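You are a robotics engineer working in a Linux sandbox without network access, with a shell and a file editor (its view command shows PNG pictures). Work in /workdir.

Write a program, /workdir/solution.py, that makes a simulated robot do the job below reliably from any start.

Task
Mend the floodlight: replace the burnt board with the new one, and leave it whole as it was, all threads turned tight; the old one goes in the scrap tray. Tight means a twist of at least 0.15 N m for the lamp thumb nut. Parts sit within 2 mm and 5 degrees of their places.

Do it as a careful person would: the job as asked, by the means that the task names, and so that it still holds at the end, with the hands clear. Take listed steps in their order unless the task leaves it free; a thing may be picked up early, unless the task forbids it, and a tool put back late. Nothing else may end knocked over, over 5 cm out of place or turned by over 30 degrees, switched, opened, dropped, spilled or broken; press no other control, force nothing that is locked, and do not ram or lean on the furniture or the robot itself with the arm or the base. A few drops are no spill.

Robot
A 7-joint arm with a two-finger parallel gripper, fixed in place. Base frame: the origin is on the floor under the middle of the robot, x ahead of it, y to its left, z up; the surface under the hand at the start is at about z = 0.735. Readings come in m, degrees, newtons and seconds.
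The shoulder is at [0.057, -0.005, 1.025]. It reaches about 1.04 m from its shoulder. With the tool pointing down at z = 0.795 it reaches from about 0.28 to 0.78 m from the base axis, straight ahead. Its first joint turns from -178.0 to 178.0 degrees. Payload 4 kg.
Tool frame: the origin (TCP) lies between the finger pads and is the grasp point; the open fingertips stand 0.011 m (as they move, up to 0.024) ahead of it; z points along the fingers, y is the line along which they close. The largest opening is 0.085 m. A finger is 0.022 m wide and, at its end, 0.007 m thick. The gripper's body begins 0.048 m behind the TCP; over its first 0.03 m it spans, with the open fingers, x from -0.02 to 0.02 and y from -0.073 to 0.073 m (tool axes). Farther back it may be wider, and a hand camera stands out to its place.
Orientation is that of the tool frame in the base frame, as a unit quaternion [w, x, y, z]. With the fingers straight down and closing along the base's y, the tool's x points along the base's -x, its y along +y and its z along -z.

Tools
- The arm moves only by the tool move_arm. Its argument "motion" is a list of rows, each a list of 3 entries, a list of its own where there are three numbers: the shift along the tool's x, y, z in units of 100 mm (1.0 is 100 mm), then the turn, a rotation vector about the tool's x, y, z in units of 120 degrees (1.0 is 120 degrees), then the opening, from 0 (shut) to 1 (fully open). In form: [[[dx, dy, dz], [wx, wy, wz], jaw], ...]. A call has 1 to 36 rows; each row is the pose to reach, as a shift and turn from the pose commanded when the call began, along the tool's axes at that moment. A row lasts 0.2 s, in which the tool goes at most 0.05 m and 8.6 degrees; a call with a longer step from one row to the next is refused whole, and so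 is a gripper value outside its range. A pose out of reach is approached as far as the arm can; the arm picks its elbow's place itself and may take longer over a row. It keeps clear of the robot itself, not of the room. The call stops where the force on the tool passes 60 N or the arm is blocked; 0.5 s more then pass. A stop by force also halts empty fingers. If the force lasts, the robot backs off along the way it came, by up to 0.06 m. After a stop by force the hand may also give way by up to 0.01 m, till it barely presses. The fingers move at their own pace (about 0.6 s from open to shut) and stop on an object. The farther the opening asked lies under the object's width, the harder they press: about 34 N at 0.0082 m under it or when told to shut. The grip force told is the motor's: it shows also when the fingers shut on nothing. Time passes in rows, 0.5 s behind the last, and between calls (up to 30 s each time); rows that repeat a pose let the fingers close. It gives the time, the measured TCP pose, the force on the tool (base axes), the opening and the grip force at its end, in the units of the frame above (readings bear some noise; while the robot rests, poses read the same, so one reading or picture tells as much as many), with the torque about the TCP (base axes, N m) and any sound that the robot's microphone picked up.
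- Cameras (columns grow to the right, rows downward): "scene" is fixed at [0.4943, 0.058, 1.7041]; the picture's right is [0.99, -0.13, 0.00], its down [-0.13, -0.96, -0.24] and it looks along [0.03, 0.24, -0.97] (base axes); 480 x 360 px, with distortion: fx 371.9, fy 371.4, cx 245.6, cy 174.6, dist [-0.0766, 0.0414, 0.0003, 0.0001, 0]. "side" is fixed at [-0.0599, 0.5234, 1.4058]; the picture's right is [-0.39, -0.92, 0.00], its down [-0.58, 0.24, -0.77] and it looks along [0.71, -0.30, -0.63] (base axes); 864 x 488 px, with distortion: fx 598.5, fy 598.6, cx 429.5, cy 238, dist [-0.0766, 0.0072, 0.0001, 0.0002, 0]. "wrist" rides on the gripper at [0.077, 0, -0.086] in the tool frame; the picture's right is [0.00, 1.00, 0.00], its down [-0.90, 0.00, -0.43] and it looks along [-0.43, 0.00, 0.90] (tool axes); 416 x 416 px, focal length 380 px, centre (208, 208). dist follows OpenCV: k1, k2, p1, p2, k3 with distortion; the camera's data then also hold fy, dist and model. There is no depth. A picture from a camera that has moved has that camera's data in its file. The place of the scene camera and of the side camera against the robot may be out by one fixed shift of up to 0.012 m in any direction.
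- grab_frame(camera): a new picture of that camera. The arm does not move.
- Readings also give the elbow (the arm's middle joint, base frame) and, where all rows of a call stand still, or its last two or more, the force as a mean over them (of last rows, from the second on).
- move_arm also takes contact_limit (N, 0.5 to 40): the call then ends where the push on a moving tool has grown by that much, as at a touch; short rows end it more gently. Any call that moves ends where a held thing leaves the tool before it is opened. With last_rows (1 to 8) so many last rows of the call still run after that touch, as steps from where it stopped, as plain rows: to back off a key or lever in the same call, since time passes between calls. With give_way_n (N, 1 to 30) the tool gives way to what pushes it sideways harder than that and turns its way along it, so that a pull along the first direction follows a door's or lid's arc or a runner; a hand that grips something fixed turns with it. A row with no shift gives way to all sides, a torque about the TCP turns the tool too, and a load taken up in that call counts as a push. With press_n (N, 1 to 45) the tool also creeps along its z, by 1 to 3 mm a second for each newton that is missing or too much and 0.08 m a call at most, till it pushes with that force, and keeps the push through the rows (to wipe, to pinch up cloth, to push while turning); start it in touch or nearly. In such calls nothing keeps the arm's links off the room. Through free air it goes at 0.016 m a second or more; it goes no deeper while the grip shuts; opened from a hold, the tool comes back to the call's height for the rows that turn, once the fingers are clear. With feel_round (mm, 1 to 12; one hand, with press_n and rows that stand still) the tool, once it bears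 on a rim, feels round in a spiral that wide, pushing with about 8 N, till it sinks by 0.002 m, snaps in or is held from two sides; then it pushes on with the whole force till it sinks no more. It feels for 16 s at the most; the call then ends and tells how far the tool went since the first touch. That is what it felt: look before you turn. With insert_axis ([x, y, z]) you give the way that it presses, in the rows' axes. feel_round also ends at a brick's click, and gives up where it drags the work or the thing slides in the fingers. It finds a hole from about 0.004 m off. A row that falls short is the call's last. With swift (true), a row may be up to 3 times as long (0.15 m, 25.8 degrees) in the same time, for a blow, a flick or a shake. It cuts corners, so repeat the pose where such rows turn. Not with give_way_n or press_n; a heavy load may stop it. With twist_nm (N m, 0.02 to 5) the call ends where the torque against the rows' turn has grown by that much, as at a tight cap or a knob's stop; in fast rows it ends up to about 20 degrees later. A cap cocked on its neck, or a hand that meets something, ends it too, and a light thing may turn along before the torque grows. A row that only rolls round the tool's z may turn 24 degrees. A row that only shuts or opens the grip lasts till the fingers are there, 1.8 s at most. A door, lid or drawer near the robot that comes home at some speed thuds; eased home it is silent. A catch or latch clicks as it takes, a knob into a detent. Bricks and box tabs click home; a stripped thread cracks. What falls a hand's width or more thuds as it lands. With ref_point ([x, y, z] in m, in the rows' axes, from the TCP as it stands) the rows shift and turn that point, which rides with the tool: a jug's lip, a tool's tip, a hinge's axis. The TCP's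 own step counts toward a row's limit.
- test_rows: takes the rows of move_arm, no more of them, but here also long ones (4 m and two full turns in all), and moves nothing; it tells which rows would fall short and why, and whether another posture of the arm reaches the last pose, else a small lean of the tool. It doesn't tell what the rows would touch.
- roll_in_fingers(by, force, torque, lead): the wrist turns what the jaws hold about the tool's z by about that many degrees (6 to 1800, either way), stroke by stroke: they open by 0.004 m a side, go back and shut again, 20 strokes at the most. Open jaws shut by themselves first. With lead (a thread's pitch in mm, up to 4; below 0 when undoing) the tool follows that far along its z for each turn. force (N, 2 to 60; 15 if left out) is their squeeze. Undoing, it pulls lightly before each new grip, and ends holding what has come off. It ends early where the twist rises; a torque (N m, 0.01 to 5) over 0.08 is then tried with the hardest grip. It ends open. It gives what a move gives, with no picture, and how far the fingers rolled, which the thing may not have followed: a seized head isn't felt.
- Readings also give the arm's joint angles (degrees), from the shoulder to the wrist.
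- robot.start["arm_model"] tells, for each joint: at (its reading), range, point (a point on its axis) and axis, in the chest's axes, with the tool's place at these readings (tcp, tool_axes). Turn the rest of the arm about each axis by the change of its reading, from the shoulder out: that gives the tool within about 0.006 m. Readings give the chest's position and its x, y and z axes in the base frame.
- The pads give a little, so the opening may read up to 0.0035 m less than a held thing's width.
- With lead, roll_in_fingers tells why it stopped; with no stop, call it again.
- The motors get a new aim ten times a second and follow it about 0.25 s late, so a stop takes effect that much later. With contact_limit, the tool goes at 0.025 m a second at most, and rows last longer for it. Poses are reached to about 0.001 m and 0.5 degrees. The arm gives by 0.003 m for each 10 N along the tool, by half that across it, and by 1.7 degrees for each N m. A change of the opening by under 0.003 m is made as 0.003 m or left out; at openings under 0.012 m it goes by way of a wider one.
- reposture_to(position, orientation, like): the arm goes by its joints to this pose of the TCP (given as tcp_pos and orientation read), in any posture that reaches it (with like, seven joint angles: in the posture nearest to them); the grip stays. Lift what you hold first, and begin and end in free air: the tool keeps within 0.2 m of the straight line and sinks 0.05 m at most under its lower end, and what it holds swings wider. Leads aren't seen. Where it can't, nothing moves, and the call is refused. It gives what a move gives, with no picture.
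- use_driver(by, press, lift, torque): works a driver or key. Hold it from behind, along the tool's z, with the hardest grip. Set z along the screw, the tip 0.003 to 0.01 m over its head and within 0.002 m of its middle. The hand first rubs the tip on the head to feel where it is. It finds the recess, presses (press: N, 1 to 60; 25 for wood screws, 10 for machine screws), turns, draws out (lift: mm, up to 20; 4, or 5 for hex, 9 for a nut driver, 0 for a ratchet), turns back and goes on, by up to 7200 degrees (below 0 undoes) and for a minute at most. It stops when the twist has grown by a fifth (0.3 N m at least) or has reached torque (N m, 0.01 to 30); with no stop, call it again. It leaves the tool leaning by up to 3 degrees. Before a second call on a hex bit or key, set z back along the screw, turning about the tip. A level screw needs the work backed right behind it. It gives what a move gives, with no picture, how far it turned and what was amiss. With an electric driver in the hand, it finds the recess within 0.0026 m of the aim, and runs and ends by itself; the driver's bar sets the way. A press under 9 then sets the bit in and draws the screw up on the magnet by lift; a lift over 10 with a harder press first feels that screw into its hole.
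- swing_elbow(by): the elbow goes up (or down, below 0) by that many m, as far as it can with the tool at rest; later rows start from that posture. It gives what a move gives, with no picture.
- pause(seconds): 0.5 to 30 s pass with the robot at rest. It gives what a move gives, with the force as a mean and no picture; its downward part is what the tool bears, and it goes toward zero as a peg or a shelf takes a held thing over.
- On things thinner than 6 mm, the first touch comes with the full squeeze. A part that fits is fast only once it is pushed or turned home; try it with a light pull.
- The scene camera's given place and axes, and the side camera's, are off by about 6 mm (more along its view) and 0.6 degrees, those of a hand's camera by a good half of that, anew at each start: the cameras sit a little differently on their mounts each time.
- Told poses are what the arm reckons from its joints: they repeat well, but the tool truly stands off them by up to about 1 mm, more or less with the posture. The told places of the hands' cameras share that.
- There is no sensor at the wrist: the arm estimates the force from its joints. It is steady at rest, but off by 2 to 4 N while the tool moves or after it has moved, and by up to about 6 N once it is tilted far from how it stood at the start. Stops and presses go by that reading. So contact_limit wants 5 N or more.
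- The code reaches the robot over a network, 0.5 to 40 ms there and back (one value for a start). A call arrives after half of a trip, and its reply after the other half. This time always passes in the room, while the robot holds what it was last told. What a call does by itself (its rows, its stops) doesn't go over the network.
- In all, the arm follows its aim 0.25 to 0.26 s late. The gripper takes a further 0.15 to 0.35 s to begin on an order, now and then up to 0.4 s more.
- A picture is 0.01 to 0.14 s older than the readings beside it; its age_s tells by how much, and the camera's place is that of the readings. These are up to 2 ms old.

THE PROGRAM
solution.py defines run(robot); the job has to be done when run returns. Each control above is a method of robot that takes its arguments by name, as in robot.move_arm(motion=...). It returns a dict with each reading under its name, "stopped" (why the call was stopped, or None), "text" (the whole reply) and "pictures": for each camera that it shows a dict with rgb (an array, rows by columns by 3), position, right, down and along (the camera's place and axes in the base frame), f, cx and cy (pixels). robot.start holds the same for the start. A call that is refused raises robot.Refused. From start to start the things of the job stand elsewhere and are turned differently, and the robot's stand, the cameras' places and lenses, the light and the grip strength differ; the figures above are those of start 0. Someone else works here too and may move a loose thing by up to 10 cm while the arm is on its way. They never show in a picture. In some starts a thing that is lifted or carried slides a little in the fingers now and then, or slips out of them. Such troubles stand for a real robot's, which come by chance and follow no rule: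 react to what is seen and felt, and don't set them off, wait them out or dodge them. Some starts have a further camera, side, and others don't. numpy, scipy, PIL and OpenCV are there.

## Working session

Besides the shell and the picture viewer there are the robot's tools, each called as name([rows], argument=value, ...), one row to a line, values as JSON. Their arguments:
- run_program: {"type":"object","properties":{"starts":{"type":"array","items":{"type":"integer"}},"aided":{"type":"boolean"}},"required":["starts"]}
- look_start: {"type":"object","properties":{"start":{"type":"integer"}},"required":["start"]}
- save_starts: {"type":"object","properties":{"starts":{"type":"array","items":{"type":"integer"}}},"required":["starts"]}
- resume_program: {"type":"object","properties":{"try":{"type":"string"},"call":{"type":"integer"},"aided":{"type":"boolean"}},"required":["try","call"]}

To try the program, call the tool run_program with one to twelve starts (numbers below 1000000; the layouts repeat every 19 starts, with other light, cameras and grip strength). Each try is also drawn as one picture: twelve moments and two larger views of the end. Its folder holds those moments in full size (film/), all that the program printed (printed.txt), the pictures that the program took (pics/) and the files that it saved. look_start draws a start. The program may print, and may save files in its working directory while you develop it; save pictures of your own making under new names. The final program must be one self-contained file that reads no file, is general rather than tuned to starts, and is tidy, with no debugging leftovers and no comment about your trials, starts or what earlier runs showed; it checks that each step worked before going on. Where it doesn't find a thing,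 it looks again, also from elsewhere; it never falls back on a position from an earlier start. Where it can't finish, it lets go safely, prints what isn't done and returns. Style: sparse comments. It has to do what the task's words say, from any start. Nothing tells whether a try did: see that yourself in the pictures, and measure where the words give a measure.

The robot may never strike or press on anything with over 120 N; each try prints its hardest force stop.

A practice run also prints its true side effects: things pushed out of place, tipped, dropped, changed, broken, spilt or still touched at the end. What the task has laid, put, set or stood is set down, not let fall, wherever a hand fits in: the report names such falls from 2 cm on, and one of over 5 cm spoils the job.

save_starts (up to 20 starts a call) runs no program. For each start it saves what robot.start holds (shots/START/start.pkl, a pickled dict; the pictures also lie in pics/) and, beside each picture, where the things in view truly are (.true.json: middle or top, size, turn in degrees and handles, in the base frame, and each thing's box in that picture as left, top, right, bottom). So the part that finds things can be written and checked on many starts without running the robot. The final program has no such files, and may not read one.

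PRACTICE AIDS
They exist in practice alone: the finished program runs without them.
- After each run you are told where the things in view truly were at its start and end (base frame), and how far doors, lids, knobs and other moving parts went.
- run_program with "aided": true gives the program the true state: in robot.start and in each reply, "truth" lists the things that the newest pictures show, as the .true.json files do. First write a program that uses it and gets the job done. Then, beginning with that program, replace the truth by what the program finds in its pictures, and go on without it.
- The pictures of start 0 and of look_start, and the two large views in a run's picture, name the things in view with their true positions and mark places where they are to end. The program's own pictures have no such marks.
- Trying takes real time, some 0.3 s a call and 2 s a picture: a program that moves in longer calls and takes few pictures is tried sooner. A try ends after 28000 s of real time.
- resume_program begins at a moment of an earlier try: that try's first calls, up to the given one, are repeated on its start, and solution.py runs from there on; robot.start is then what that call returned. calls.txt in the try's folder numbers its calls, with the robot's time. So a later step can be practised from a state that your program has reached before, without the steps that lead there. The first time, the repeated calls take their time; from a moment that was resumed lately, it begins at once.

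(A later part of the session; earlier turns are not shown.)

```bash
cd /workdir; cat src/1_geometry.py src/2_vision.py
```

```text
"""Replace the burnt board of a floodlight with the new one."""
from dataclasses import dataclass
from functools import partial
from itertools import chain

import cv2
import numpy as np
from numpy.linalg import norm
from scipy.spatial.transform import Rotation

MM = 0.001
UP = np.array([0.0, 0.0, 1.0])
TABLE_ABOUT = 0.735

# Heights over the table.
SINK_TOP = 38 * MM
FRAME_TOP = 80 * MM
STUD_TOP = 88 * MM
RACK_FLOOR = 4 * MM
RACK_TOP = 12 * MM
TRAY_FLOOR = 4 * MM

STUD_OFFSET = 50 * MM
PITCH = 1 * MM


class Trouble(Exception):
    """A step that can't be completed."""


# ---------------------------------------------------------------- geometry

class Pose:
    def __init__(self, p=(0, 0, 0), R=np.eye(3)):
        self.p = np.array(p, float)
        self.R = np.array(R, float)

    def __matmul__(self, other):
        return Pose(self.of(other.p), self.R @ other.R)

    def of(self, points):
        return np.asarray(points) @ self.R.T + self.p

    def inv(self):
        return Pose(-self.R.T @ self.p, self.R.T)

    def moved(self, shift):
        return Pose(self.p + shift, self.R)

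    def at_height(self, z):
        return Pose([*self.p[:2], z], self.R)

    def nudged(self, d):
        """Shifted by d[:3] and turned by d[3:] in its own axes."""
        return self @ Pose(d[:3], Rotation.from_rotvec(d[3:6]).as_matrix())

    @property
    def yaw(self):
        return np.degrees(np.arctan2(self.R[1, 0], self.R[0, 0]))

    @property
    def tilt(self):
        return np.degrees(np.arccos(min(1.0, abs(self.R[2, 2]))))


def turn(axis, degrees):
    return Rotation.from_rotvec(np.asarray(axis, float) * degrees, degrees=True).as_matrix()


def level(p, yaw=0.0):
    return Pose(p, turn(UP, yaw))


def wrap(degrees, period=360.0):
    return (degrees + period / 2) % period - period / 2


def unit(v):
    return v / np.maximum(norm(v, axis=-1, keepdims=True), 1e-12)


def gap_xy(a, b):
    return float(norm(a.p[:2] - b.p[:2]))


def box_corners(xs, ys, zs):
    return np.array([[x, y, z] for x in xs for y in ys for z in zs], float)


def fingertip(opening):
    """How far the fingertips stand ahead of the TCP."""
    return np.sqrt(0.05715 ** 2 - (opening / 2 - 0.006) ** 2) - 0.03285


# ---------------------------------------------------------------- the things
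# Shapes are given in mm, from the middle of the top face, with x along the length.

MARK, RIM, FOOT = 0, 1, 2


def ring(x, y, r, z=0.0, role=MARK, step=2.0):
    a = np.linspace(0, 2 * np.pi, max(12, int(2 * np.pi * r / step)), endpoint=False)
    return [(x + r * c, y + r * s, z, c, s, role) for c, s in zip(np.cos(a), np.sin(a))]


def lines(half_x, y, z=0.0, role=MARK, step=2.0):
    xs = np.linspace(-half_x, half_x, int(2 * half_x / step) + 1)
    return [(x, s * y, z, 0, s, role) for s in (-1, 1) for x in xs]


def oblong(length, width, corner, z=0.0, role=MARK, step=2.0):
    ends = lines(width / 2 - corner, length / 2, z, role, step / 1.5)
    return (lines(length / 2 - corner, width / 2, z, role, step)
            + [(y, x, z, ny, nx, role) for x, y, z, nx, ny, role in ends])


def slab(length, width, height, corner):
    return oblong(length, width, corner, 0, RIM) + oblong(length, width, corner, -height, FOOT)


def puck(x, z):
    return (ring(x, 0, 12.35, z, RIM, 1.3) + ring(x, 0, 12.35, z - 9.5, FOOT, 1.3)
            + ring(x, 0, 3.1, z, MARK, 1.0))


def spots(radius):
    return [e for x in (-28, 0, 28) for e in ring(x, 0, radius)]


def dots(xs, ys, z=0.0):
    return [(x, y, z) for x in xs for y in ys]


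class Shape:
    """Edges and coloured places of a thing."""

    def __init__(self, name, size, edges, colours, bodies=(), glass=False):
        edges = np.array(edges, float)
        self.name = name
        self.length, self.width, self.height = np.array(size) * MM
        self.points = edges[:, :3] * MM
        self.normals = np.column_stack([edges[:, 3:5], np.zeros(len(edges))])
        self.roles = edges[:, 5]
        self.colours = {k: np.array(v, float) * MM for k, v in colours.items()}
        self.bodies = [np.array(b, float) * MM for b in bodies]
        self.round = self.length == self.width
        self.glass = glass
        self.wall = 0.0 if self.round or glass else -self.points[self.roles == FOOT, 2].min(initial=0.0)

    def corners(self, margin=0.0):
        x, y = self.length / 2 + margin, self.width / 2 + margin
        return box_corners((-x, x), (-y, y), (-self.height, 0))

    def covers(self, pose, points, margin=0.0):
        return (np.abs(pose.inv().of(points)[..., :2]) < [self.length / 2 + margin, self.width / 2 + margin]).all(-1)


def plate(name, width, height, corner, edges, colours):
    holes = ring(-50, 0, 3.8, step=1.2) + ring(50, 0, 3.8, step=1.2)
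    return Shape(name, (116, width, height), slab(116, width, height, corner) + holes + edges, colours)


ALONG = range(-50, 51, 10)
WINDOW = oblong(84, 36, 1.5)
TRACKS = lines(38, 17.8, step=4) + lines(38, 20.2, step=4)
NUT_FACE = [(8 * np.cos(a), 8 * np.sin(a), 0) for a in np.arange(12) * np.pi / 6]

FRAME = plate("front frame", 56, 8, 1.5, WINDOW, {"yellow": dots(ALONG, (-23, 23))})
PANE = Shape("cover pane", (116, 50, 6), slab(116, 50, 6, 4), {"green": dots(ALONG, (-19, -9, 9, 19))}, glass=True)
REFLECTOR = plate("reflector block", 54, 18, 4, spots(13), {"grey": dots(ALONG, (-20, 20))})
SPACER = plate("spacer plate", 48, 7, 4, spots(9), {"red": dots(ALONG, (-17, 17))})
NEW_BOARD = plate("new board", 52, 3, 4, spots(6.2) + TRACKS,
                  {"yellow": dots((-30, -26, -2, 2, 26, 30), (-2, 2)), "grey": dots(ALONG, (-12, 12))})
BURNT_BOARD = plate("burnt board", 52, 3, 4, spots(12.5),
                    {"wood": dots((-32, -24, -4, 4, 24, 32), (-15.5, 15.5)),
                     "grey": dots((-53, -47, 47, 53), (-14, 14))})
NUT = Shape("thumb nut", (24.4, 24.4, 14), puck(0, 0), {"dark": NUT_FACE})
RACK = Shape("parts rest", (290, 90, 12),
             lines(143, 27, step=5) + lines(143, 33, step=5)
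             + oblong(290, 90, 2, -8, RIM, 5) + oblong(290, 90, 2, -12, FOOT, 5),
             {"wood": dots(range(-135, 136, 15), (-18, 0, 18), -8)})
TRAY = Shape("scrap tray", (170, 100, 24), oblong(170, 100, 9, 0, RIM, 4) + oblong(164, 94, 9, -24, FOOT, 4),
             {"red": dots((-70, -55, -40, -25, 25, 40, 55, 70), (-36, -18, 0, 18, 36), -10)})

SCREWS = [e for x in (-70, 70) for y in (-27, 27) for e in ring(x, y, 3.5, -74.2, step=1.2)]
STACK_BODY = [(-58, -28, -76), (58, 28, -8.5)]
NUT_BODIES = [[(x - 10.5, -10.5, 0.5), (x + 10.5, 10.5, 13.5)] for x in (-50, 50)]
LAMP = Shape("floodlight", (154, 72, 80),
             [e for e in slab(116, 56, 8, 1.5) + WINDOW if np.hypot(abs(e[0]) - 50, e[1]) > 14]
             + puck(-50, 14) + puck(50, 14) + SCREWS,
             {"yellow": dots(range(-30, 31, 10), (-23, 23)),
              "dark": [(x + dx, y, 14) for x, y, _ in NUT_FACE for dx in (-50, 50)]},
             [STACK_BODY] + NUT_BODIES)
LAMP_FOOT = Shape("floodlight's foot", (154, 72, 80), SCREWS, {"dark": dots((-72, 72), (-12, 0, 12), -76)},
                  [STACK_BODY])



# ---------------------------------------------------------------- vision

class View:
    """A picture with the pose of its camera."""

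    def __init__(self, picture, cast=None):
        self.told = Pose(picture["position"],
                         Rotation.from_matrix(np.column_stack(
                             [picture[k] for k in ("right", "down", "along")])).as_matrix())
        self.camera = self.told
        self.focal = np.array([picture["f"], picture.get("fy", picture["f"])])
        self.centre = np.array([picture["cx"], picture["cy"]]) - 0.5
        self.dist = np.array(picture.get("dist", np.zeros(5)), float)
        raw = np.asarray(picture["rgb"], np.float32)
        self.image = cv2.GaussianBlur(raw, (0, 0), 0.8)
        self.soft = cv2.GaussianBlur(raw, (0, 0), 1.3)
        self.clear = np.ones(raw.shape[:2], np.float32)
        pixels = self.soft[::3, ::3].reshape(-1, 3)
        plain = (np.ptp(pixels, axis=1) < 0.2 * pixels.mean(1)) & (pixels.mean(1) > 60)
        self.grey = np.median(pixels[plain] if plain.sum() > 200 else pixels, axis=0)
        self.cast = self.grey / self.grey.mean() if cast is None else cast
        # What lies under the pane shows through it, but hardly changes its greenness.
        green = np.float32(self.image / self.cast @ [-0.87, 1.16, -0.29])
        self.green = np.dstack([np.maximum(green, 0.3 * green - 2)] * 3)
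        self.noise, self.green_noise = (float(np.median(norm(np.diff(image, axis=1), axis=2))) + 0.3
                                        for image in (self.image, self.green))

    def project(self, points, camera=None):
        camera = camera or self.camera
        q = (points - camera.p) @ camera.R
        xy = q[..., :2] / np.maximum(q[..., 2:], 5 * MM)
        if self.dist.any():
            k1, k2, p1, p2, k3 = self.dist
            x, y = xy[..., 0], xy[..., 1]
            r2 = np.minimum(x * x + y * y, 1.5)
            k = 1 + r2 * (k1 + r2 * (k2 + r2 * k3))
            xy = np.stack([x * k + 2 * p1 * x * y + p2 * (r2 + 2 * x * x),
                           y * k + p1 * (r2 + 2 * y * y) + 2 * p2 * x * y], -1)
        return xy * self.focal + self.centre

    def footprint(self, z):
        """Where the rays along the picture's border meet the plane at height z."""
        h, w = self.clear.shape
        uv = np.array([(u, v) for u in (0, w / 2, w) for v in (0, h / 2, h)])
        rays = np.column_stack([(uv - self.centre) / self.focal, np.ones(len(uv))]) @ self.camera.R.T
        return self.camera.p + rays * ((z - self.camera.p[2]) / np.minimum(rays[:, 2], -0.05))[:, None]

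    def hide(self, points, margin=3):
        hull = cv2.convexHull(np.round(self.project(points)).astype(np.int32))
        cv2.fillConvexPoly(self.clear, hull, 0)
        cv2.polylines(self.clear, [hull], True, 0, 2 * margin)

    def shows(self, uv):
        return sample(self.clear, uv, cv2.BORDER_CONSTANT) > 0.99

    def is_colour(self, rgb, name):
        r, g, b = np.moveaxis(rgb / self.cast + 1.0, -1, 0)
        light = (r + g + b) / 3 / self.grey.mean()
        if name == "yellow":
            return (b < 0.62 * g) & (g > 0.66 * r) & (g < 1.02 * r)
        if name == "red":
            return (g < 0.64 * r) & (b < 0.66 * r)
        if name == "wood":
            return (b > 0.45 * g) & (b < 0.88 * g) & (g > 0.66 * r) & (g < 0.93 * r)
        if name == "green":
            return (g > 1.035 * r) & (g > 1.015 * b) & (g < 1.4 * r) & (light > 0.4)
        plain = (np.abs(r - g) < 0.13 * g + 3) & (np.abs(b - g) < 0.13 * g + 3)
        if name == "dark":
            return plain & (light < 0.68)
        return plain & (light > 0.45)


def sample(image, uv, border=cv2.BORDER_REPLICATE):
    grid = np.ascontiguousarray(uv.reshape(len(uv), -1, 2), np.float32)
    out = cv2.remap(image, grid, None, cv2.INTER_LINEAR, borderMode=border)
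    return out.reshape(uv.shape[:-1] + image.shape[2:])


def behind(points, eye, body):
    """Which points the box `body` hides from the eye."""
    ray = eye - points
    ray = np.where(np.abs(ray) < 1e-9, 1e-9, ray)
    a, b = (body[0] - points) / ray, (body[1] - points) / ray
    enter, leave = np.minimum(a, b).max(1), np.maximum(a, b).min(1)
    return (enter < leave) & (enter > 0)


@dataclass
class Edges:
    points: np.ndarray
    normals: np.ndarray
    seen_at: np.ndarray
    offsets: np.ndarray
    weights: np.ndarray
    share_in_view: float


def measure_edges(view, shape, pose, reach):
    """Look across each expected edge, up to `reach` pixels, for the true one."""
    eye = pose.inv().of(view.camera.p)
    sight = unit(eye - shape.points)
    facing = (sight * shape.normals).sum(1)
    wall_pixels = facing * shape.wall * view.focal[0] / norm(eye)
    use = np.where(shape.roles == RIM, (facing <= 0) | (wall_pixels > 6), (shape.roles == MARK) | (facing > 0))
    for body in shape.bodies:
        own = ((shape.points > body[0] - 2.5 * MM) & (shape.points < body[1] + 2.5 * MM)).all(1)
        use &= own | ~behind(shape.points, eye, body)
    points, normals = shape.points[use], shape.normals[use]
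    uv = view.project(pose.of(points))
    along = unit(view.project(pose.of(points + np.cross(UP, normals) * 0.1 * MM)) - uv)
    across = along[:, ::-1] * [1, -1]
    shown = view.shows(uv + 2 * across) & view.shows(uv - 2 * across)
    if not shown.any():
        return Edges(points[shown], uv[shown], uv[shown], np.zeros(0), np.zeros(0), 0.0)
    points, uv, along, across = points[shown], uv[shown], along[shown], across[shown]
    steps = np.arange(-reach - 1, reach + 1.01, 0.5)
    line = uv[:, None] + steps[:, None] * across[:, None]
    image, noise = (view.green, view.green_noise) if shape.glass else (view.image, view.noise)
    profile = sum(sample(image, line + k * along[:, None]) for k in (-1.5, 0, 1.5)) / 3
    slope = norm(profile[:, 2:] - profile[:, :-2], axis=2)
    left, mid, right = slope[:, :-2], slope[:, 1:-1], slope[:, 2:]
    steps = steps[2:-2]
    strength = mid ** 2 / (mid ** 2 + (2.0 * noise) ** 2)
    merit = ((mid >= left) & (mid >= right)) * strength * mid ** 0.35 * np.exp(-(steps / reach) ** 2)
    i = np.arange(len(points)), merit.argmax(1)
    offsets = steps[i[1]] + 0.25 * (left[i] - right[i]) / np.minimum(left[i] - 2 * mid[i] + right[i], -1e-6)
    offsets = np.clip(offsets, -reach, reach)
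    weights = np.where(merit[i] > 0, strength[i], 0.0)
    return Edges(points, across, uv + offsets[:, None] * across, offsets, weights, float(shown.mean()))


def solve(misses, weights, spread, start, scale):
    """Robust least squares; `spread` tells how far each unknown may stray from zero."""
    x = start.copy()
    for _ in range(3):
        r = misses(x)
        jac = np.column_stack([(misses(x + 1e-5 * e) - r) / 1e-5 for e in np.eye(len(x))])
        w = weights / (1 + (r / scale) ** 2) ** 2 / 4.0
        x = x - np.linalg.solve(jac.T @ (jac * w[:, None]) + np.diag(spread ** -2.0),
                                jac.T @ (w * r) + x / spread ** 2)
    return x


def edge_misses(view, edges, pose, camera=None):
    return ((view.project(pose.of(edges.points), camera) - edges.seen_at) * edges.normals).sum(1)


def freedom(xy=20.0, z=0.01, tilt=0.001, yaw=10.0):
    return np.array([xy * MM, xy * MM, z * MM, *np.radians([tilt, tilt, yaw])])


@dataclass
class Sighting:
    pose: Pose
    edges: float
    colour: float
    share_in_view: float

    @property
    def merit(self):
        return self.edges * self.colour * min(1.0, self.share_in_view / 0.7)

    def good(self, edges=0.55, share=0.55):
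        return self.edges > edges and self.colour > 0.6 and self.share_in_view > share


def judge(view, shape, pose):
    edges = measure_edges(view, shape, pose, 3)
    if len(edges.points) < 10:
        return Sighting(pose, 0.0, 0.0, 0.0)
    shares = []
    for name, places in shape.colours.items():
        uv = view.project(pose.of(places))
        shown = view.shows(uv)
        shares.append(view.is_colour(sample(view.soft, uv), name)[shown].mean() if shown.any() else 0.0)
    hits = (np.abs(edges.offsets) < 1.1) & (edges.weights > 0.5)
    return Sighting(pose, float(hits.mean()), float(min(shares)), edges.share_in_view)


def fit(view, shape, pose, spread, reaches=(7, 5, 3, 2)):
    """Bring the shape's edges onto those of the picture."""
    d = np.zeros(6)
    for reach in reaches:
        edges = measure_edges(view, shape, pose.nudged(d), reach)
        if len(edges.points) < 10:
            break
        d = solve(lambda x: edge_misses(view, edges, pose.nudged(x)), edges.weights, spread, d, reach / 2)
    return judge(view, shape, pose.nudged(d))


class TopView:
    """A picture redrawn from above, true to scale on the plane at height z."""

    def __init__(self, view, z, cell, low, high):
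        self.z, self.cell, self.low = z, cell, np.asarray(low)
        x, y = np.meshgrid(np.arange(low[0], high[0], cell), np.arange(low[1], high[1], cell))
        uv = view.project(np.stack([x, y, np.full_like(x, z)], -1))
        fine = view.focal[0] * cell / (view.camera.p[2] - z)
        self.image = sample(cv2.GaussianBlur(view.image, (0, 0), max(0.1, 0.35 * fine)), uv)
        self.shown = view.shows(uv)

    def directions(self):
        """Edge directions as doubled angles; their length is near 1 on a clear edge."""
        gx, gy = (cv2.Sobel(self.image, cv2.CV_32F, *d) for d in ((1, 0), (0, 1)))
        xx, yy, xy = (gx * gx).sum(2), (gy * gy).sum(2), (gx * gy).sum(2)
        total = xx + yy + 8 * np.median((xx + yy)[self.shown]) + 100
        inner = cv2.erode(self.shown.astype(np.uint8), np.ones((3, 3), np.uint8))
        return [cv2.GaussianBlur((inner * c / total).astype(np.float32), (0, 0), 0.8)
                for c in (xx - yy, 2 * xy)]


def correlate(field, cells, weights):
    reach = int(np.abs(cells).max()) + 1
    kernel = np.zeros((2 * reach + 1,) * 2, np.float32)
    index = np.round(cells).astype(int) + reach
    np.add.at(kernel, (index[:, 1], index[:, 0]), weights / len(cells))
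    return cv2.filter2D(field, -1, kernel, borderType=cv2.BORDER_CONSTANT)


def candidates(view, shape, z, near=None, radius=1.0, yaw=None, count=4):
    """The likeliest level poses of a shape whose top is at height z."""
    seen = view.footprint(z)[:, :2]
    middle = np.zeros(2) if near is None else near[:2]
    radius += shape.length / 2
    low, high = np.maximum(seen.min(0), middle - radius), np.minimum(seen.max(0), middle + radius)
    cell = max(min(shape.length / 70, 3 * MM), 0.8 * MM, 0.8 * (view.camera.p[2] - z) / view.focal[0])
    if (high - low < 20 * cell).any():
        return []
    top = TopView(view, z, cell, low, high)
    if top.shown.sum() < 100:
        return []
    cos2, sin2 = top.directions()
    paint = {k: (view.is_colour(top.image, k) & top.shown).astype(np.float32) for k in shape.colours}
    upper = (shape.roles != FOOT) & (shape.points[:, 2] > -15 * MM)
    step = np.degrees(3.5 * cell / shape.length)
    yaws = [0.0] if shape.round else np.arange(0, 180, step) if yaw is None else yaw + np.arange(-9, 10, step)
    best, best_yaw = np.zeros_like(cos2), np.zeros_like(cos2)
    for a in yaws:
        R = turn(UP, a)
        cells = (shape.points[upper] @ R.T)[:, :2] / cell
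        nx, ny, _ = (shape.normals[upper] @ R.T).T
        score = correlate(cos2, cells, nx * nx - ny * ny) + correlate(sin2, cells, 2 * nx * ny)
        colour = sum(correlate(paint[k], (places @ R.T)[:, :2] / cell, 1.0) for k, places in shape.colours.items())
        score = np.maximum(score, 0) * (0.15 + colour / len(paint))
        best_yaw[score > best] = a
        best = np.maximum(best, score)
    poses = []
    while len(poses) < count and best.max() > 0.06:
        row, col = np.unravel_index(best.argmax(), best.shape)
        poses.append(level([low[0] + col * cell, low[1] + row * cell, z], float(best_yaw[row, col])))
        cv2.circle(best, (int(col), int(row)), int(shape.width / 5 / cell) + 1, 0, -1)
    return poses


def detect(view, shape, heights, spread, **where):
    """Fitted sightings of a shape, the best one first."""
    found = [fit(view, shape, pose, spread) for z in heights for pose in candidates(view, shape, z, **where)]
    return sorted(found, key=lambda s: -s.merit)


def hide_fingers(view, tool, opening, margin):
    half, tip = opening / 2, fingertip(opening)
    for side in (-1, 1):
        for x, ys, zs in ((11, (0, 7.5), (0, -39)), (13.5, (2, 14), (-4, -45)), (19, (2, 38), (-27, -50))):
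            corners = box_corners((-x * MM, x * MM), side * (half + np.array(ys) * MM), tip + np.array(zs) * MM)
            view.hide(tool.of(corners), margin)


def calibrate(views, lamp):
    """The hand camera's mount error, the lamp's pose and the misfit in pixels, from views of the whole lamp."""
    spread = np.concatenate([freedom(), [6 * MM] * 3, np.radians([0.8] * 3)])
    x, sets = np.zeros(12), []
    for view in views:
        view.camera = view.told
        for seen in detect(view, LAMP, [lamp.p[2]], freedom(z=8, tilt=0.6), near=lamp.p, radius=0.03, yaw=lamp.yaw)[:1]:
            if seen.edges > 0.6:
                sets.append((view, measure_edges(view, LAMP, seen.pose, 2)))
    if len(sets) < 4:
        raise Trouble("the floodlight doesn't show clearly enough")

    def misses(x):
        return np.concatenate([edge_misses(v, e, lamp.nudged(x[:6]), v.told.nudged(x[6:])) for v, e in sets])

    for scales in ((100, 10, 2), (2, 1.2), (1.2,)):
        for scale in scales:
            x = solve(misses, np.concatenate([e.weights for _, e in sets]), spread, x, scale)
        for view in views:
            view.camera = view.told.nudged(x[6:])
        sets = [(view, measure_edges(view, LAMP, lamp.nudged(x[:6]), 3)) for view in views]
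    return x[6:], lamp.nudged(x[:6]), float(np.median(np.abs(misses(x))))
```

```bash
cd /workdir; cat src/3_arm.py; cat dev/wrap.py; cat build.py
```

```text
# ---------------------------------------------------------------- arm and hand camera

FINGERS_DOWN = np.diag([1.0, -1.0, -1.0])
WIDE_OPEN = 85 * MM


class Slipped(Trouble):
    """The held thing has left the fingers."""


def downward(p, yaw):
    return Pose(p, turn(UP, yaw) @ FINGERS_DOWN)


def hand_points(opening):
    """Points on the undersides of the fingers, the gripper's body and the camera, in the tool frame."""
    outline = ((11, 0, 0), (11, 4, 0), (11, 7.5, 0), (12, 12, 12), (13, 17, 25), (14, 22, 33), (19, 27, 40), (19, 32, 45))
    fingers = [(x, side * (opening / 2 / MM + y), fingertip(opening) / MM - z)
               for side in (-1, 1) for half, y, z in outline for x in np.linspace(-half, half, 6)]
    body = dots(range(-20, 21, 8), range(-66, 67, 6), -62) + dots(range(-38, 101, 6), range(-36, 37, 6), -72)
    return np.array(fingers + body) * MM


class Arm:
    """Moves in the base frame. `aim` is the commanded pose, from which all rows start."""

    def __init__(self, robot):
        self.robot = robot
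        self.reply = robot.start
        self.aim = self.tool
        self.jaw = WIDE_OPEN
        self.load = None
        model = robot.start["arm_model"]
        chest = Pose(robot.start["chest position"], np.transpose(robot.start["chest axes"]))
        base, shoulder, _, elbow, _, wrist, _ = chest.of(model["point"])
        self.shoulder = np.array([*base[:2], shoulder[2]])
        self.reach = norm(elbow - self.shoulder) + norm(wrist - elbow) - 8 * MM
        self.hand_length = norm(chest.of(model["tcp"]) - wrist)

    @property
    def tool(self):
        w, x, y, z = self.reply["orientation"]
        return Pose(self.reply["tcp_pos"], Rotation.from_quat([x, y, z, w]).as_matrix())

    @property
    def opening(self):
        return self.reply["grip_width"]

    def azimuth(self, pose):
        x, y, _ = pose.p - self.shoulder
        return np.degrees(np.arctan2(y, x))

    def bearing(self, pose):
        """The tool's yaw, counted so that it doesn't wrap within the last joint's range."""
        return self.azimuth(pose) + wrap(pose.yaw - self.azimuth(pose))

    def handy(self, pose):
        """A symmetric thing's pose, the way round that suits the wrist."""
        if abs(wrap(pose.yaw - self.azimuth(pose) - 70)) <= 90:
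            return pose
        return pose @ level((0, 0, 0), 180)

    def reaches(self, pose):
        return norm(pose.of([0, 0, -self.hand_length]) - self.shoulder) <= self.reach

    def leaned(self, pose, pivot=0.0):
        """The tool leaned outward as far as the reach needs, about a point ahead of the TCP."""
        point = pose.of([0, 0, pivot])
        axis = unit(np.cross(point - self.shoulder, UP))
        for degrees in np.arange(0, 25, 0.25):
            R = turn(axis, degrees) @ pose.R
            lean = Pose(point - pivot * R[:, 2], R)
            if self.reaches(lean):
                return lean
        raise Trouble("the place is out of reach")

    def pulled_in(self, pose):
        inward = unit((self.shoulder - pose.p) * [1, 1, 0]) * 3 * MM
        for _ in range(300):
            if self.reaches(pose):
                break
            pose = pose.moved(inward)
        return pose

    def path(self, start, goal, stride):
        spin = self.bearing(goal) - self.bearing(start)
        rest = Rotation.from_matrix((turn(UP, spin) @ start.R).T @ goal.R).as_rotvec(degrees=True)
        n = int(max(norm(goal.p - start.p) / stride, (abs(spin) + norm(rest)) / 8)) + 1
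        return [(Pose(start.p + t * (goal.p - start.p), turn(UP, t * spin) @ start.R @ turn(rest, t)), self.jaw)
                for t in np.arange(1, n + 1) / n]

    def rolling(self, start, degrees, jaw):
        """Rows that only roll the tool; positive is the way that drives a nut down."""
        n = int(np.ceil(abs(degrees) / 23.99))
        return [(start @ level((0, 0, 0), degrees * k / n), jaw) for k in range(1, n + 1)]

    def run(self, rows, **options):
        """Go through rows of (pose, opening); False if something stopped the arm."""
        for first in range(0, len(rows), 36):
            start, motion, turned = self.aim, [], np.zeros(3)
            for self.aim, self.jaw in rows[first:first + 36]:
                step = start.inv() @ self.aim
                short = Rotation.from_matrix(step.R).as_rotvec(degrees=True)
                turned = min(short, short - 360 * unit(short), key=lambda w: norm(w - turned))
                motion.append([(step.p / 0.1).tolist(), (turned / 120).tolist(),
                               float(np.clip(self.jaw / WIDE_OPEN, 0, 1))])
            goal, self.aim = self.aim, start
            self.reply = self.robot.move_arm(motion=motion, **options)
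            stopped = self.reply["stopped"]
            if not stopped:
                self.aim = goal
            elif "row's line" in stopped:
                way = unit(goal.p - start.p)
                self.aim = start.moved(way * ((self.tool.p - start.p) @ way))
            else:
                self.aim = self.tool
            if self.load and not self.holds(self.load.shape):
                lost, self.load = self.load, None
                raise Slipped(f"the {lost.shape.name} slipped out of the fingers")
            if stopped:
                return False
        return True

    def holds(self, shape):
        return -3.5 * MM < self.opening - shape.width < 2.0 * MM

    def go(self, goal, jaw=None):
        """A straight move through free air."""
        goal = self.leaned(goal)
        if jaw is not None:
            self.jaw = jaw
        for _ in range(3):
            rows = self.path(self.aim, goal, 0.025 if self.load else 0.04)
            if not self.run(rows + rows[-1:]):
                continue
            miss = goal.inv() @ self.tool
            if norm(miss.p) < 1.6 * MM and Rotation.from_matrix(miss.R).magnitude() < np.radians(0.8):
                return
            self.aim = self.tool
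        if norm(goal.p - self.tool.p) > 5 * MM:
            raise Trouble("the arm can't get where it has to")

    def feel_to(self, z, limit=6, gentle=8 * MM):
        """Straight up or down until something is met; returns the way left to go."""
        for _ in range(4):
            before, way = self.tool.p[2], z - self.aim.p[2]
            near = self.aim.at_height(z - np.clip(way, -gentle, gentle))
            rows = self.path(self.aim, near, 10 * MM) + self.path(near, near.at_height(z), 1 * MM)
            if self.run(rows, contact_limit=limit):
                return 0.0
            if abs(self.tool.p[2] - before) < 0.8 * MM:
                break
        return abs(self.tool.p[2] - z)

    def grip(self, jaw):
        self.run([(self.aim, jaw)])

    def tighten(self, degrees, torque):
        """Turn the nut between the fingers; True once the twist has reached the torque."""
        self.reply = self.robot.roll_in_fingers(by=degrees, force=20, torque=torque, lead=PITCH / MM)
        self.aim, self.jaw = self.tool, self.opening
        return "torque asked" in (self.reply["stopped"] or "")

    def raise_elbow(self):
        self.reply = self.robot.swing_elbow(by=0.3)


class Eye:
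    """The hand camera."""

    def __init__(self, robot, arm):
        self.robot, self.arm = robot, arm
        self.mount = arm.tool.inv() @ View(robot.start["pictures"]["wrist"]).told
        self.error = None
        self.cast = None

    def look(self):
        view = View(self.robot.grab_frame(camera="wrist")["pictures"]["wrist"], self.cast)
        view.tool = view.told @ self.mount.inv()
        if self.error is not None:
            view.camera = view.told.nudged(self.error)
        hide_fingers(view, view.tool, self.arm.opening, 10 if self.error is None else 3)
        return view

    def viewpoint(self, p, z, yaw):
        """The tool pose at height z that has the point p in view, clear of the fingers."""
        ahead = (z - p[2] - self.mount.p[2]) * np.tan(np.radians(20)) - self.mount.p[0]
        return self.arm.pulled_in(downward(p, yaw).nudged([ahead, 0, 0, 0, 0, 0]).at_height(z))



# ======== development logging (not part of the final program)
import pickle as _pickle, time as _time, traceback as _tb, sys as _sys, glob as _glob
np.set_printoptions(suppress=True, linewidth=200)
import builtins as _b
_txt=None if globals().get('OFFLINE') else open('log.txt','w')
def print(*a):
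    line=' '.join(str(x) for x in a)
    if _txt: _txt.write(line+'\n'); _txt.flush()
    if not _txt or not (line[0] in ' 0123456789' or line.startswith('done')): _b.print(LOG.n,line)
def _ps(p): return f'{(p.p*1000).round(1)} y{p.yaw:.1f} t{p.tilt:.1f}'
def _fs(s): return f'{_ps(s.pose)} e{s.edges:.2f} c{s.colour:.2f} v{s.share_in_view:.2f}'
def _where():
    names=[f.name for f in _tb.extract_stack() if f.name not in ('<module>','_run_code','_run_module_as_main','main','run','call','<lambda>','_where','wrapped','<genexpr>','<listcomp>','_run','carry','steps','look')]
    return '>'.join(names[-3:])
class _Log:
    def __init__(s, robot, replay=None, upto=0):
        s.robot=robot; s.Refused=robot.Refused; s.replay=replay; s.upto=upto; s.n=0; s.views=[]
        s.start=replay[0][2] if replay else robot.start
        s.log=[('start',{},s.start,'')]
    def __getattr__(s,name):
        def call(**kw):
            s.n+=1; w=_where()
            if s.replay and s.n<=s.upto:
                if s.replay[s.n][0]!=name: raise RuntimeError(f'replay diverges at {s.n}: {name} vs {s.replay[s.n][0]} {w}')
                r=s.replay[s.n][2]
            else:
                try: r=getattr(s.robot,name)(**kw)
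                except s.Refused as e:
                    print(s.n,'REFUSED',name,e,kw); s.n-=1; raise
            s.log.append((name,kw,r,w))
            if name=='grab_frame': print(s.n,'PIC',w)
            else:
                ex={k:v for k,v in r.items() if k not in ('stopped','text','time','tcp_pos','orientation','contact_force','wrist_torque','grip_width','finger_force','joint angles','elbow',"joints allow a turn about the tool's z of",'chest position','chest axes','truth','pictures','mean force') and not k.startswith('stopped in')}
                print(s.n,w,f"t{r.get('time')}",(np.array(r['tcp_pos'])*1000).round(1),'F',r['contact_force'],f"w{r['grip_width']*1000:.1f}/{r['finger_force']:.0f}",'j',*[int(j) for j in r['joint angles']],('| '+r['stopped'].replace("the force on the tool changed by as much as was asked; the commanded pose now lies on the row's line, as far along as the tool got",'CONTACT')) if r['stopped'] else '',ex or '')
            if name=='grab_frame' and r.get('truth') is not None:
                s.truth=r['truth']
            return r
        return call
_depth=[0]
def _trace(name,show):
    f=globals()[name]
    def wrapped(*a,**k):
        _depth[0]+=1; t=_time.process_time()
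        try: out=f(*a,**k)
        finally: _depth[0]-=1
        if not _depth[0]: show(a,out,_time.process_time()-t)
        return out
    globals()[name]=wrapped
FITS=[]
_last=[None,0]
def _showfit(a,o,t):
    FITS.append((LOG.n,a[0],a[1],o))
    key=(LOG.n,a[1].name); _last[1]=_last[1]+1 if _last[0]==key else 0; _last[0]=key
    if _last[1]<4: print('      fit',a[1].name,_fs(o))
def _showdet(a,o,t):
    if o: FITS.append((LOG.n,a[0],a[1],o[0]))
    print(f'      detect {a[1].name} {t:.1f}s',' | '.join(_fs(s) for s in o[:2]))
_trace('fit',_showfit); _trace('detect',_showdet)
_trace('calibrate',lambda a,o,t:print('      calibrate',(o[0][:3]*1000).round(2),np.degrees(o[0][3:]).round(2),_ps(o[1]),f'res {o[2]:.2f}'))
_ch=Repair.check_hold
def _check_hold(self,part,*a,**k):
    b=part.hold; v=_ch(self,part,*a,**k); h=part.hold
    print('      HOLD',(h.p*1000).round(2),Rotation.from_matrix(h.R@FINGERS_DOWN).as_rotvec(degrees=True).round(1),'was',(b.p*1000).round(2),Rotation.from_matrix(b.R@FINGERS_DOWN).as_rotvec(degrees=True).round(1)); return v
Repair.check_hold=_check_hold
_run=run
def run(robot):
    global LOG
    replay=_pickle.load(open(_glob.glob(REPLAY[0])[0],'rb')) if REPLAY else None
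    LOG=_Log(robot,replay,REPLAY[1] if REPLAY else 0)
    try: _run(LOG)
    except Exception: print(_tb.format_exc())
    finally:
        if not globals().get('OFFLINE'): _pickle.dump(LOG.log,open('log.pkl','wb'))
"""build.py final | dev [extra.py] [RUN CALL]"""
import sys,glob
src=''.join(open(f).read() for f in sorted(glob.glob('/workdir/src/*.py')))
a=sys.argv[1:]
if a[0]=='dev':
    extra=[x for x in a[1:] if x.endswith('.py')]; rest=[x for x in a[1:] if not x.endswith('.py')]
    for e in extra: src+='\n'+open(e).read()
    src+='\nREPLAY=%r\n'%((f'/workdir/runs/{rest[0]}*/log.pkl',int(rest[1])) if rest else None,)+open('/workdir/dev/wrap.py').read()
open('/workdir/solution.py','w').write(src)
```

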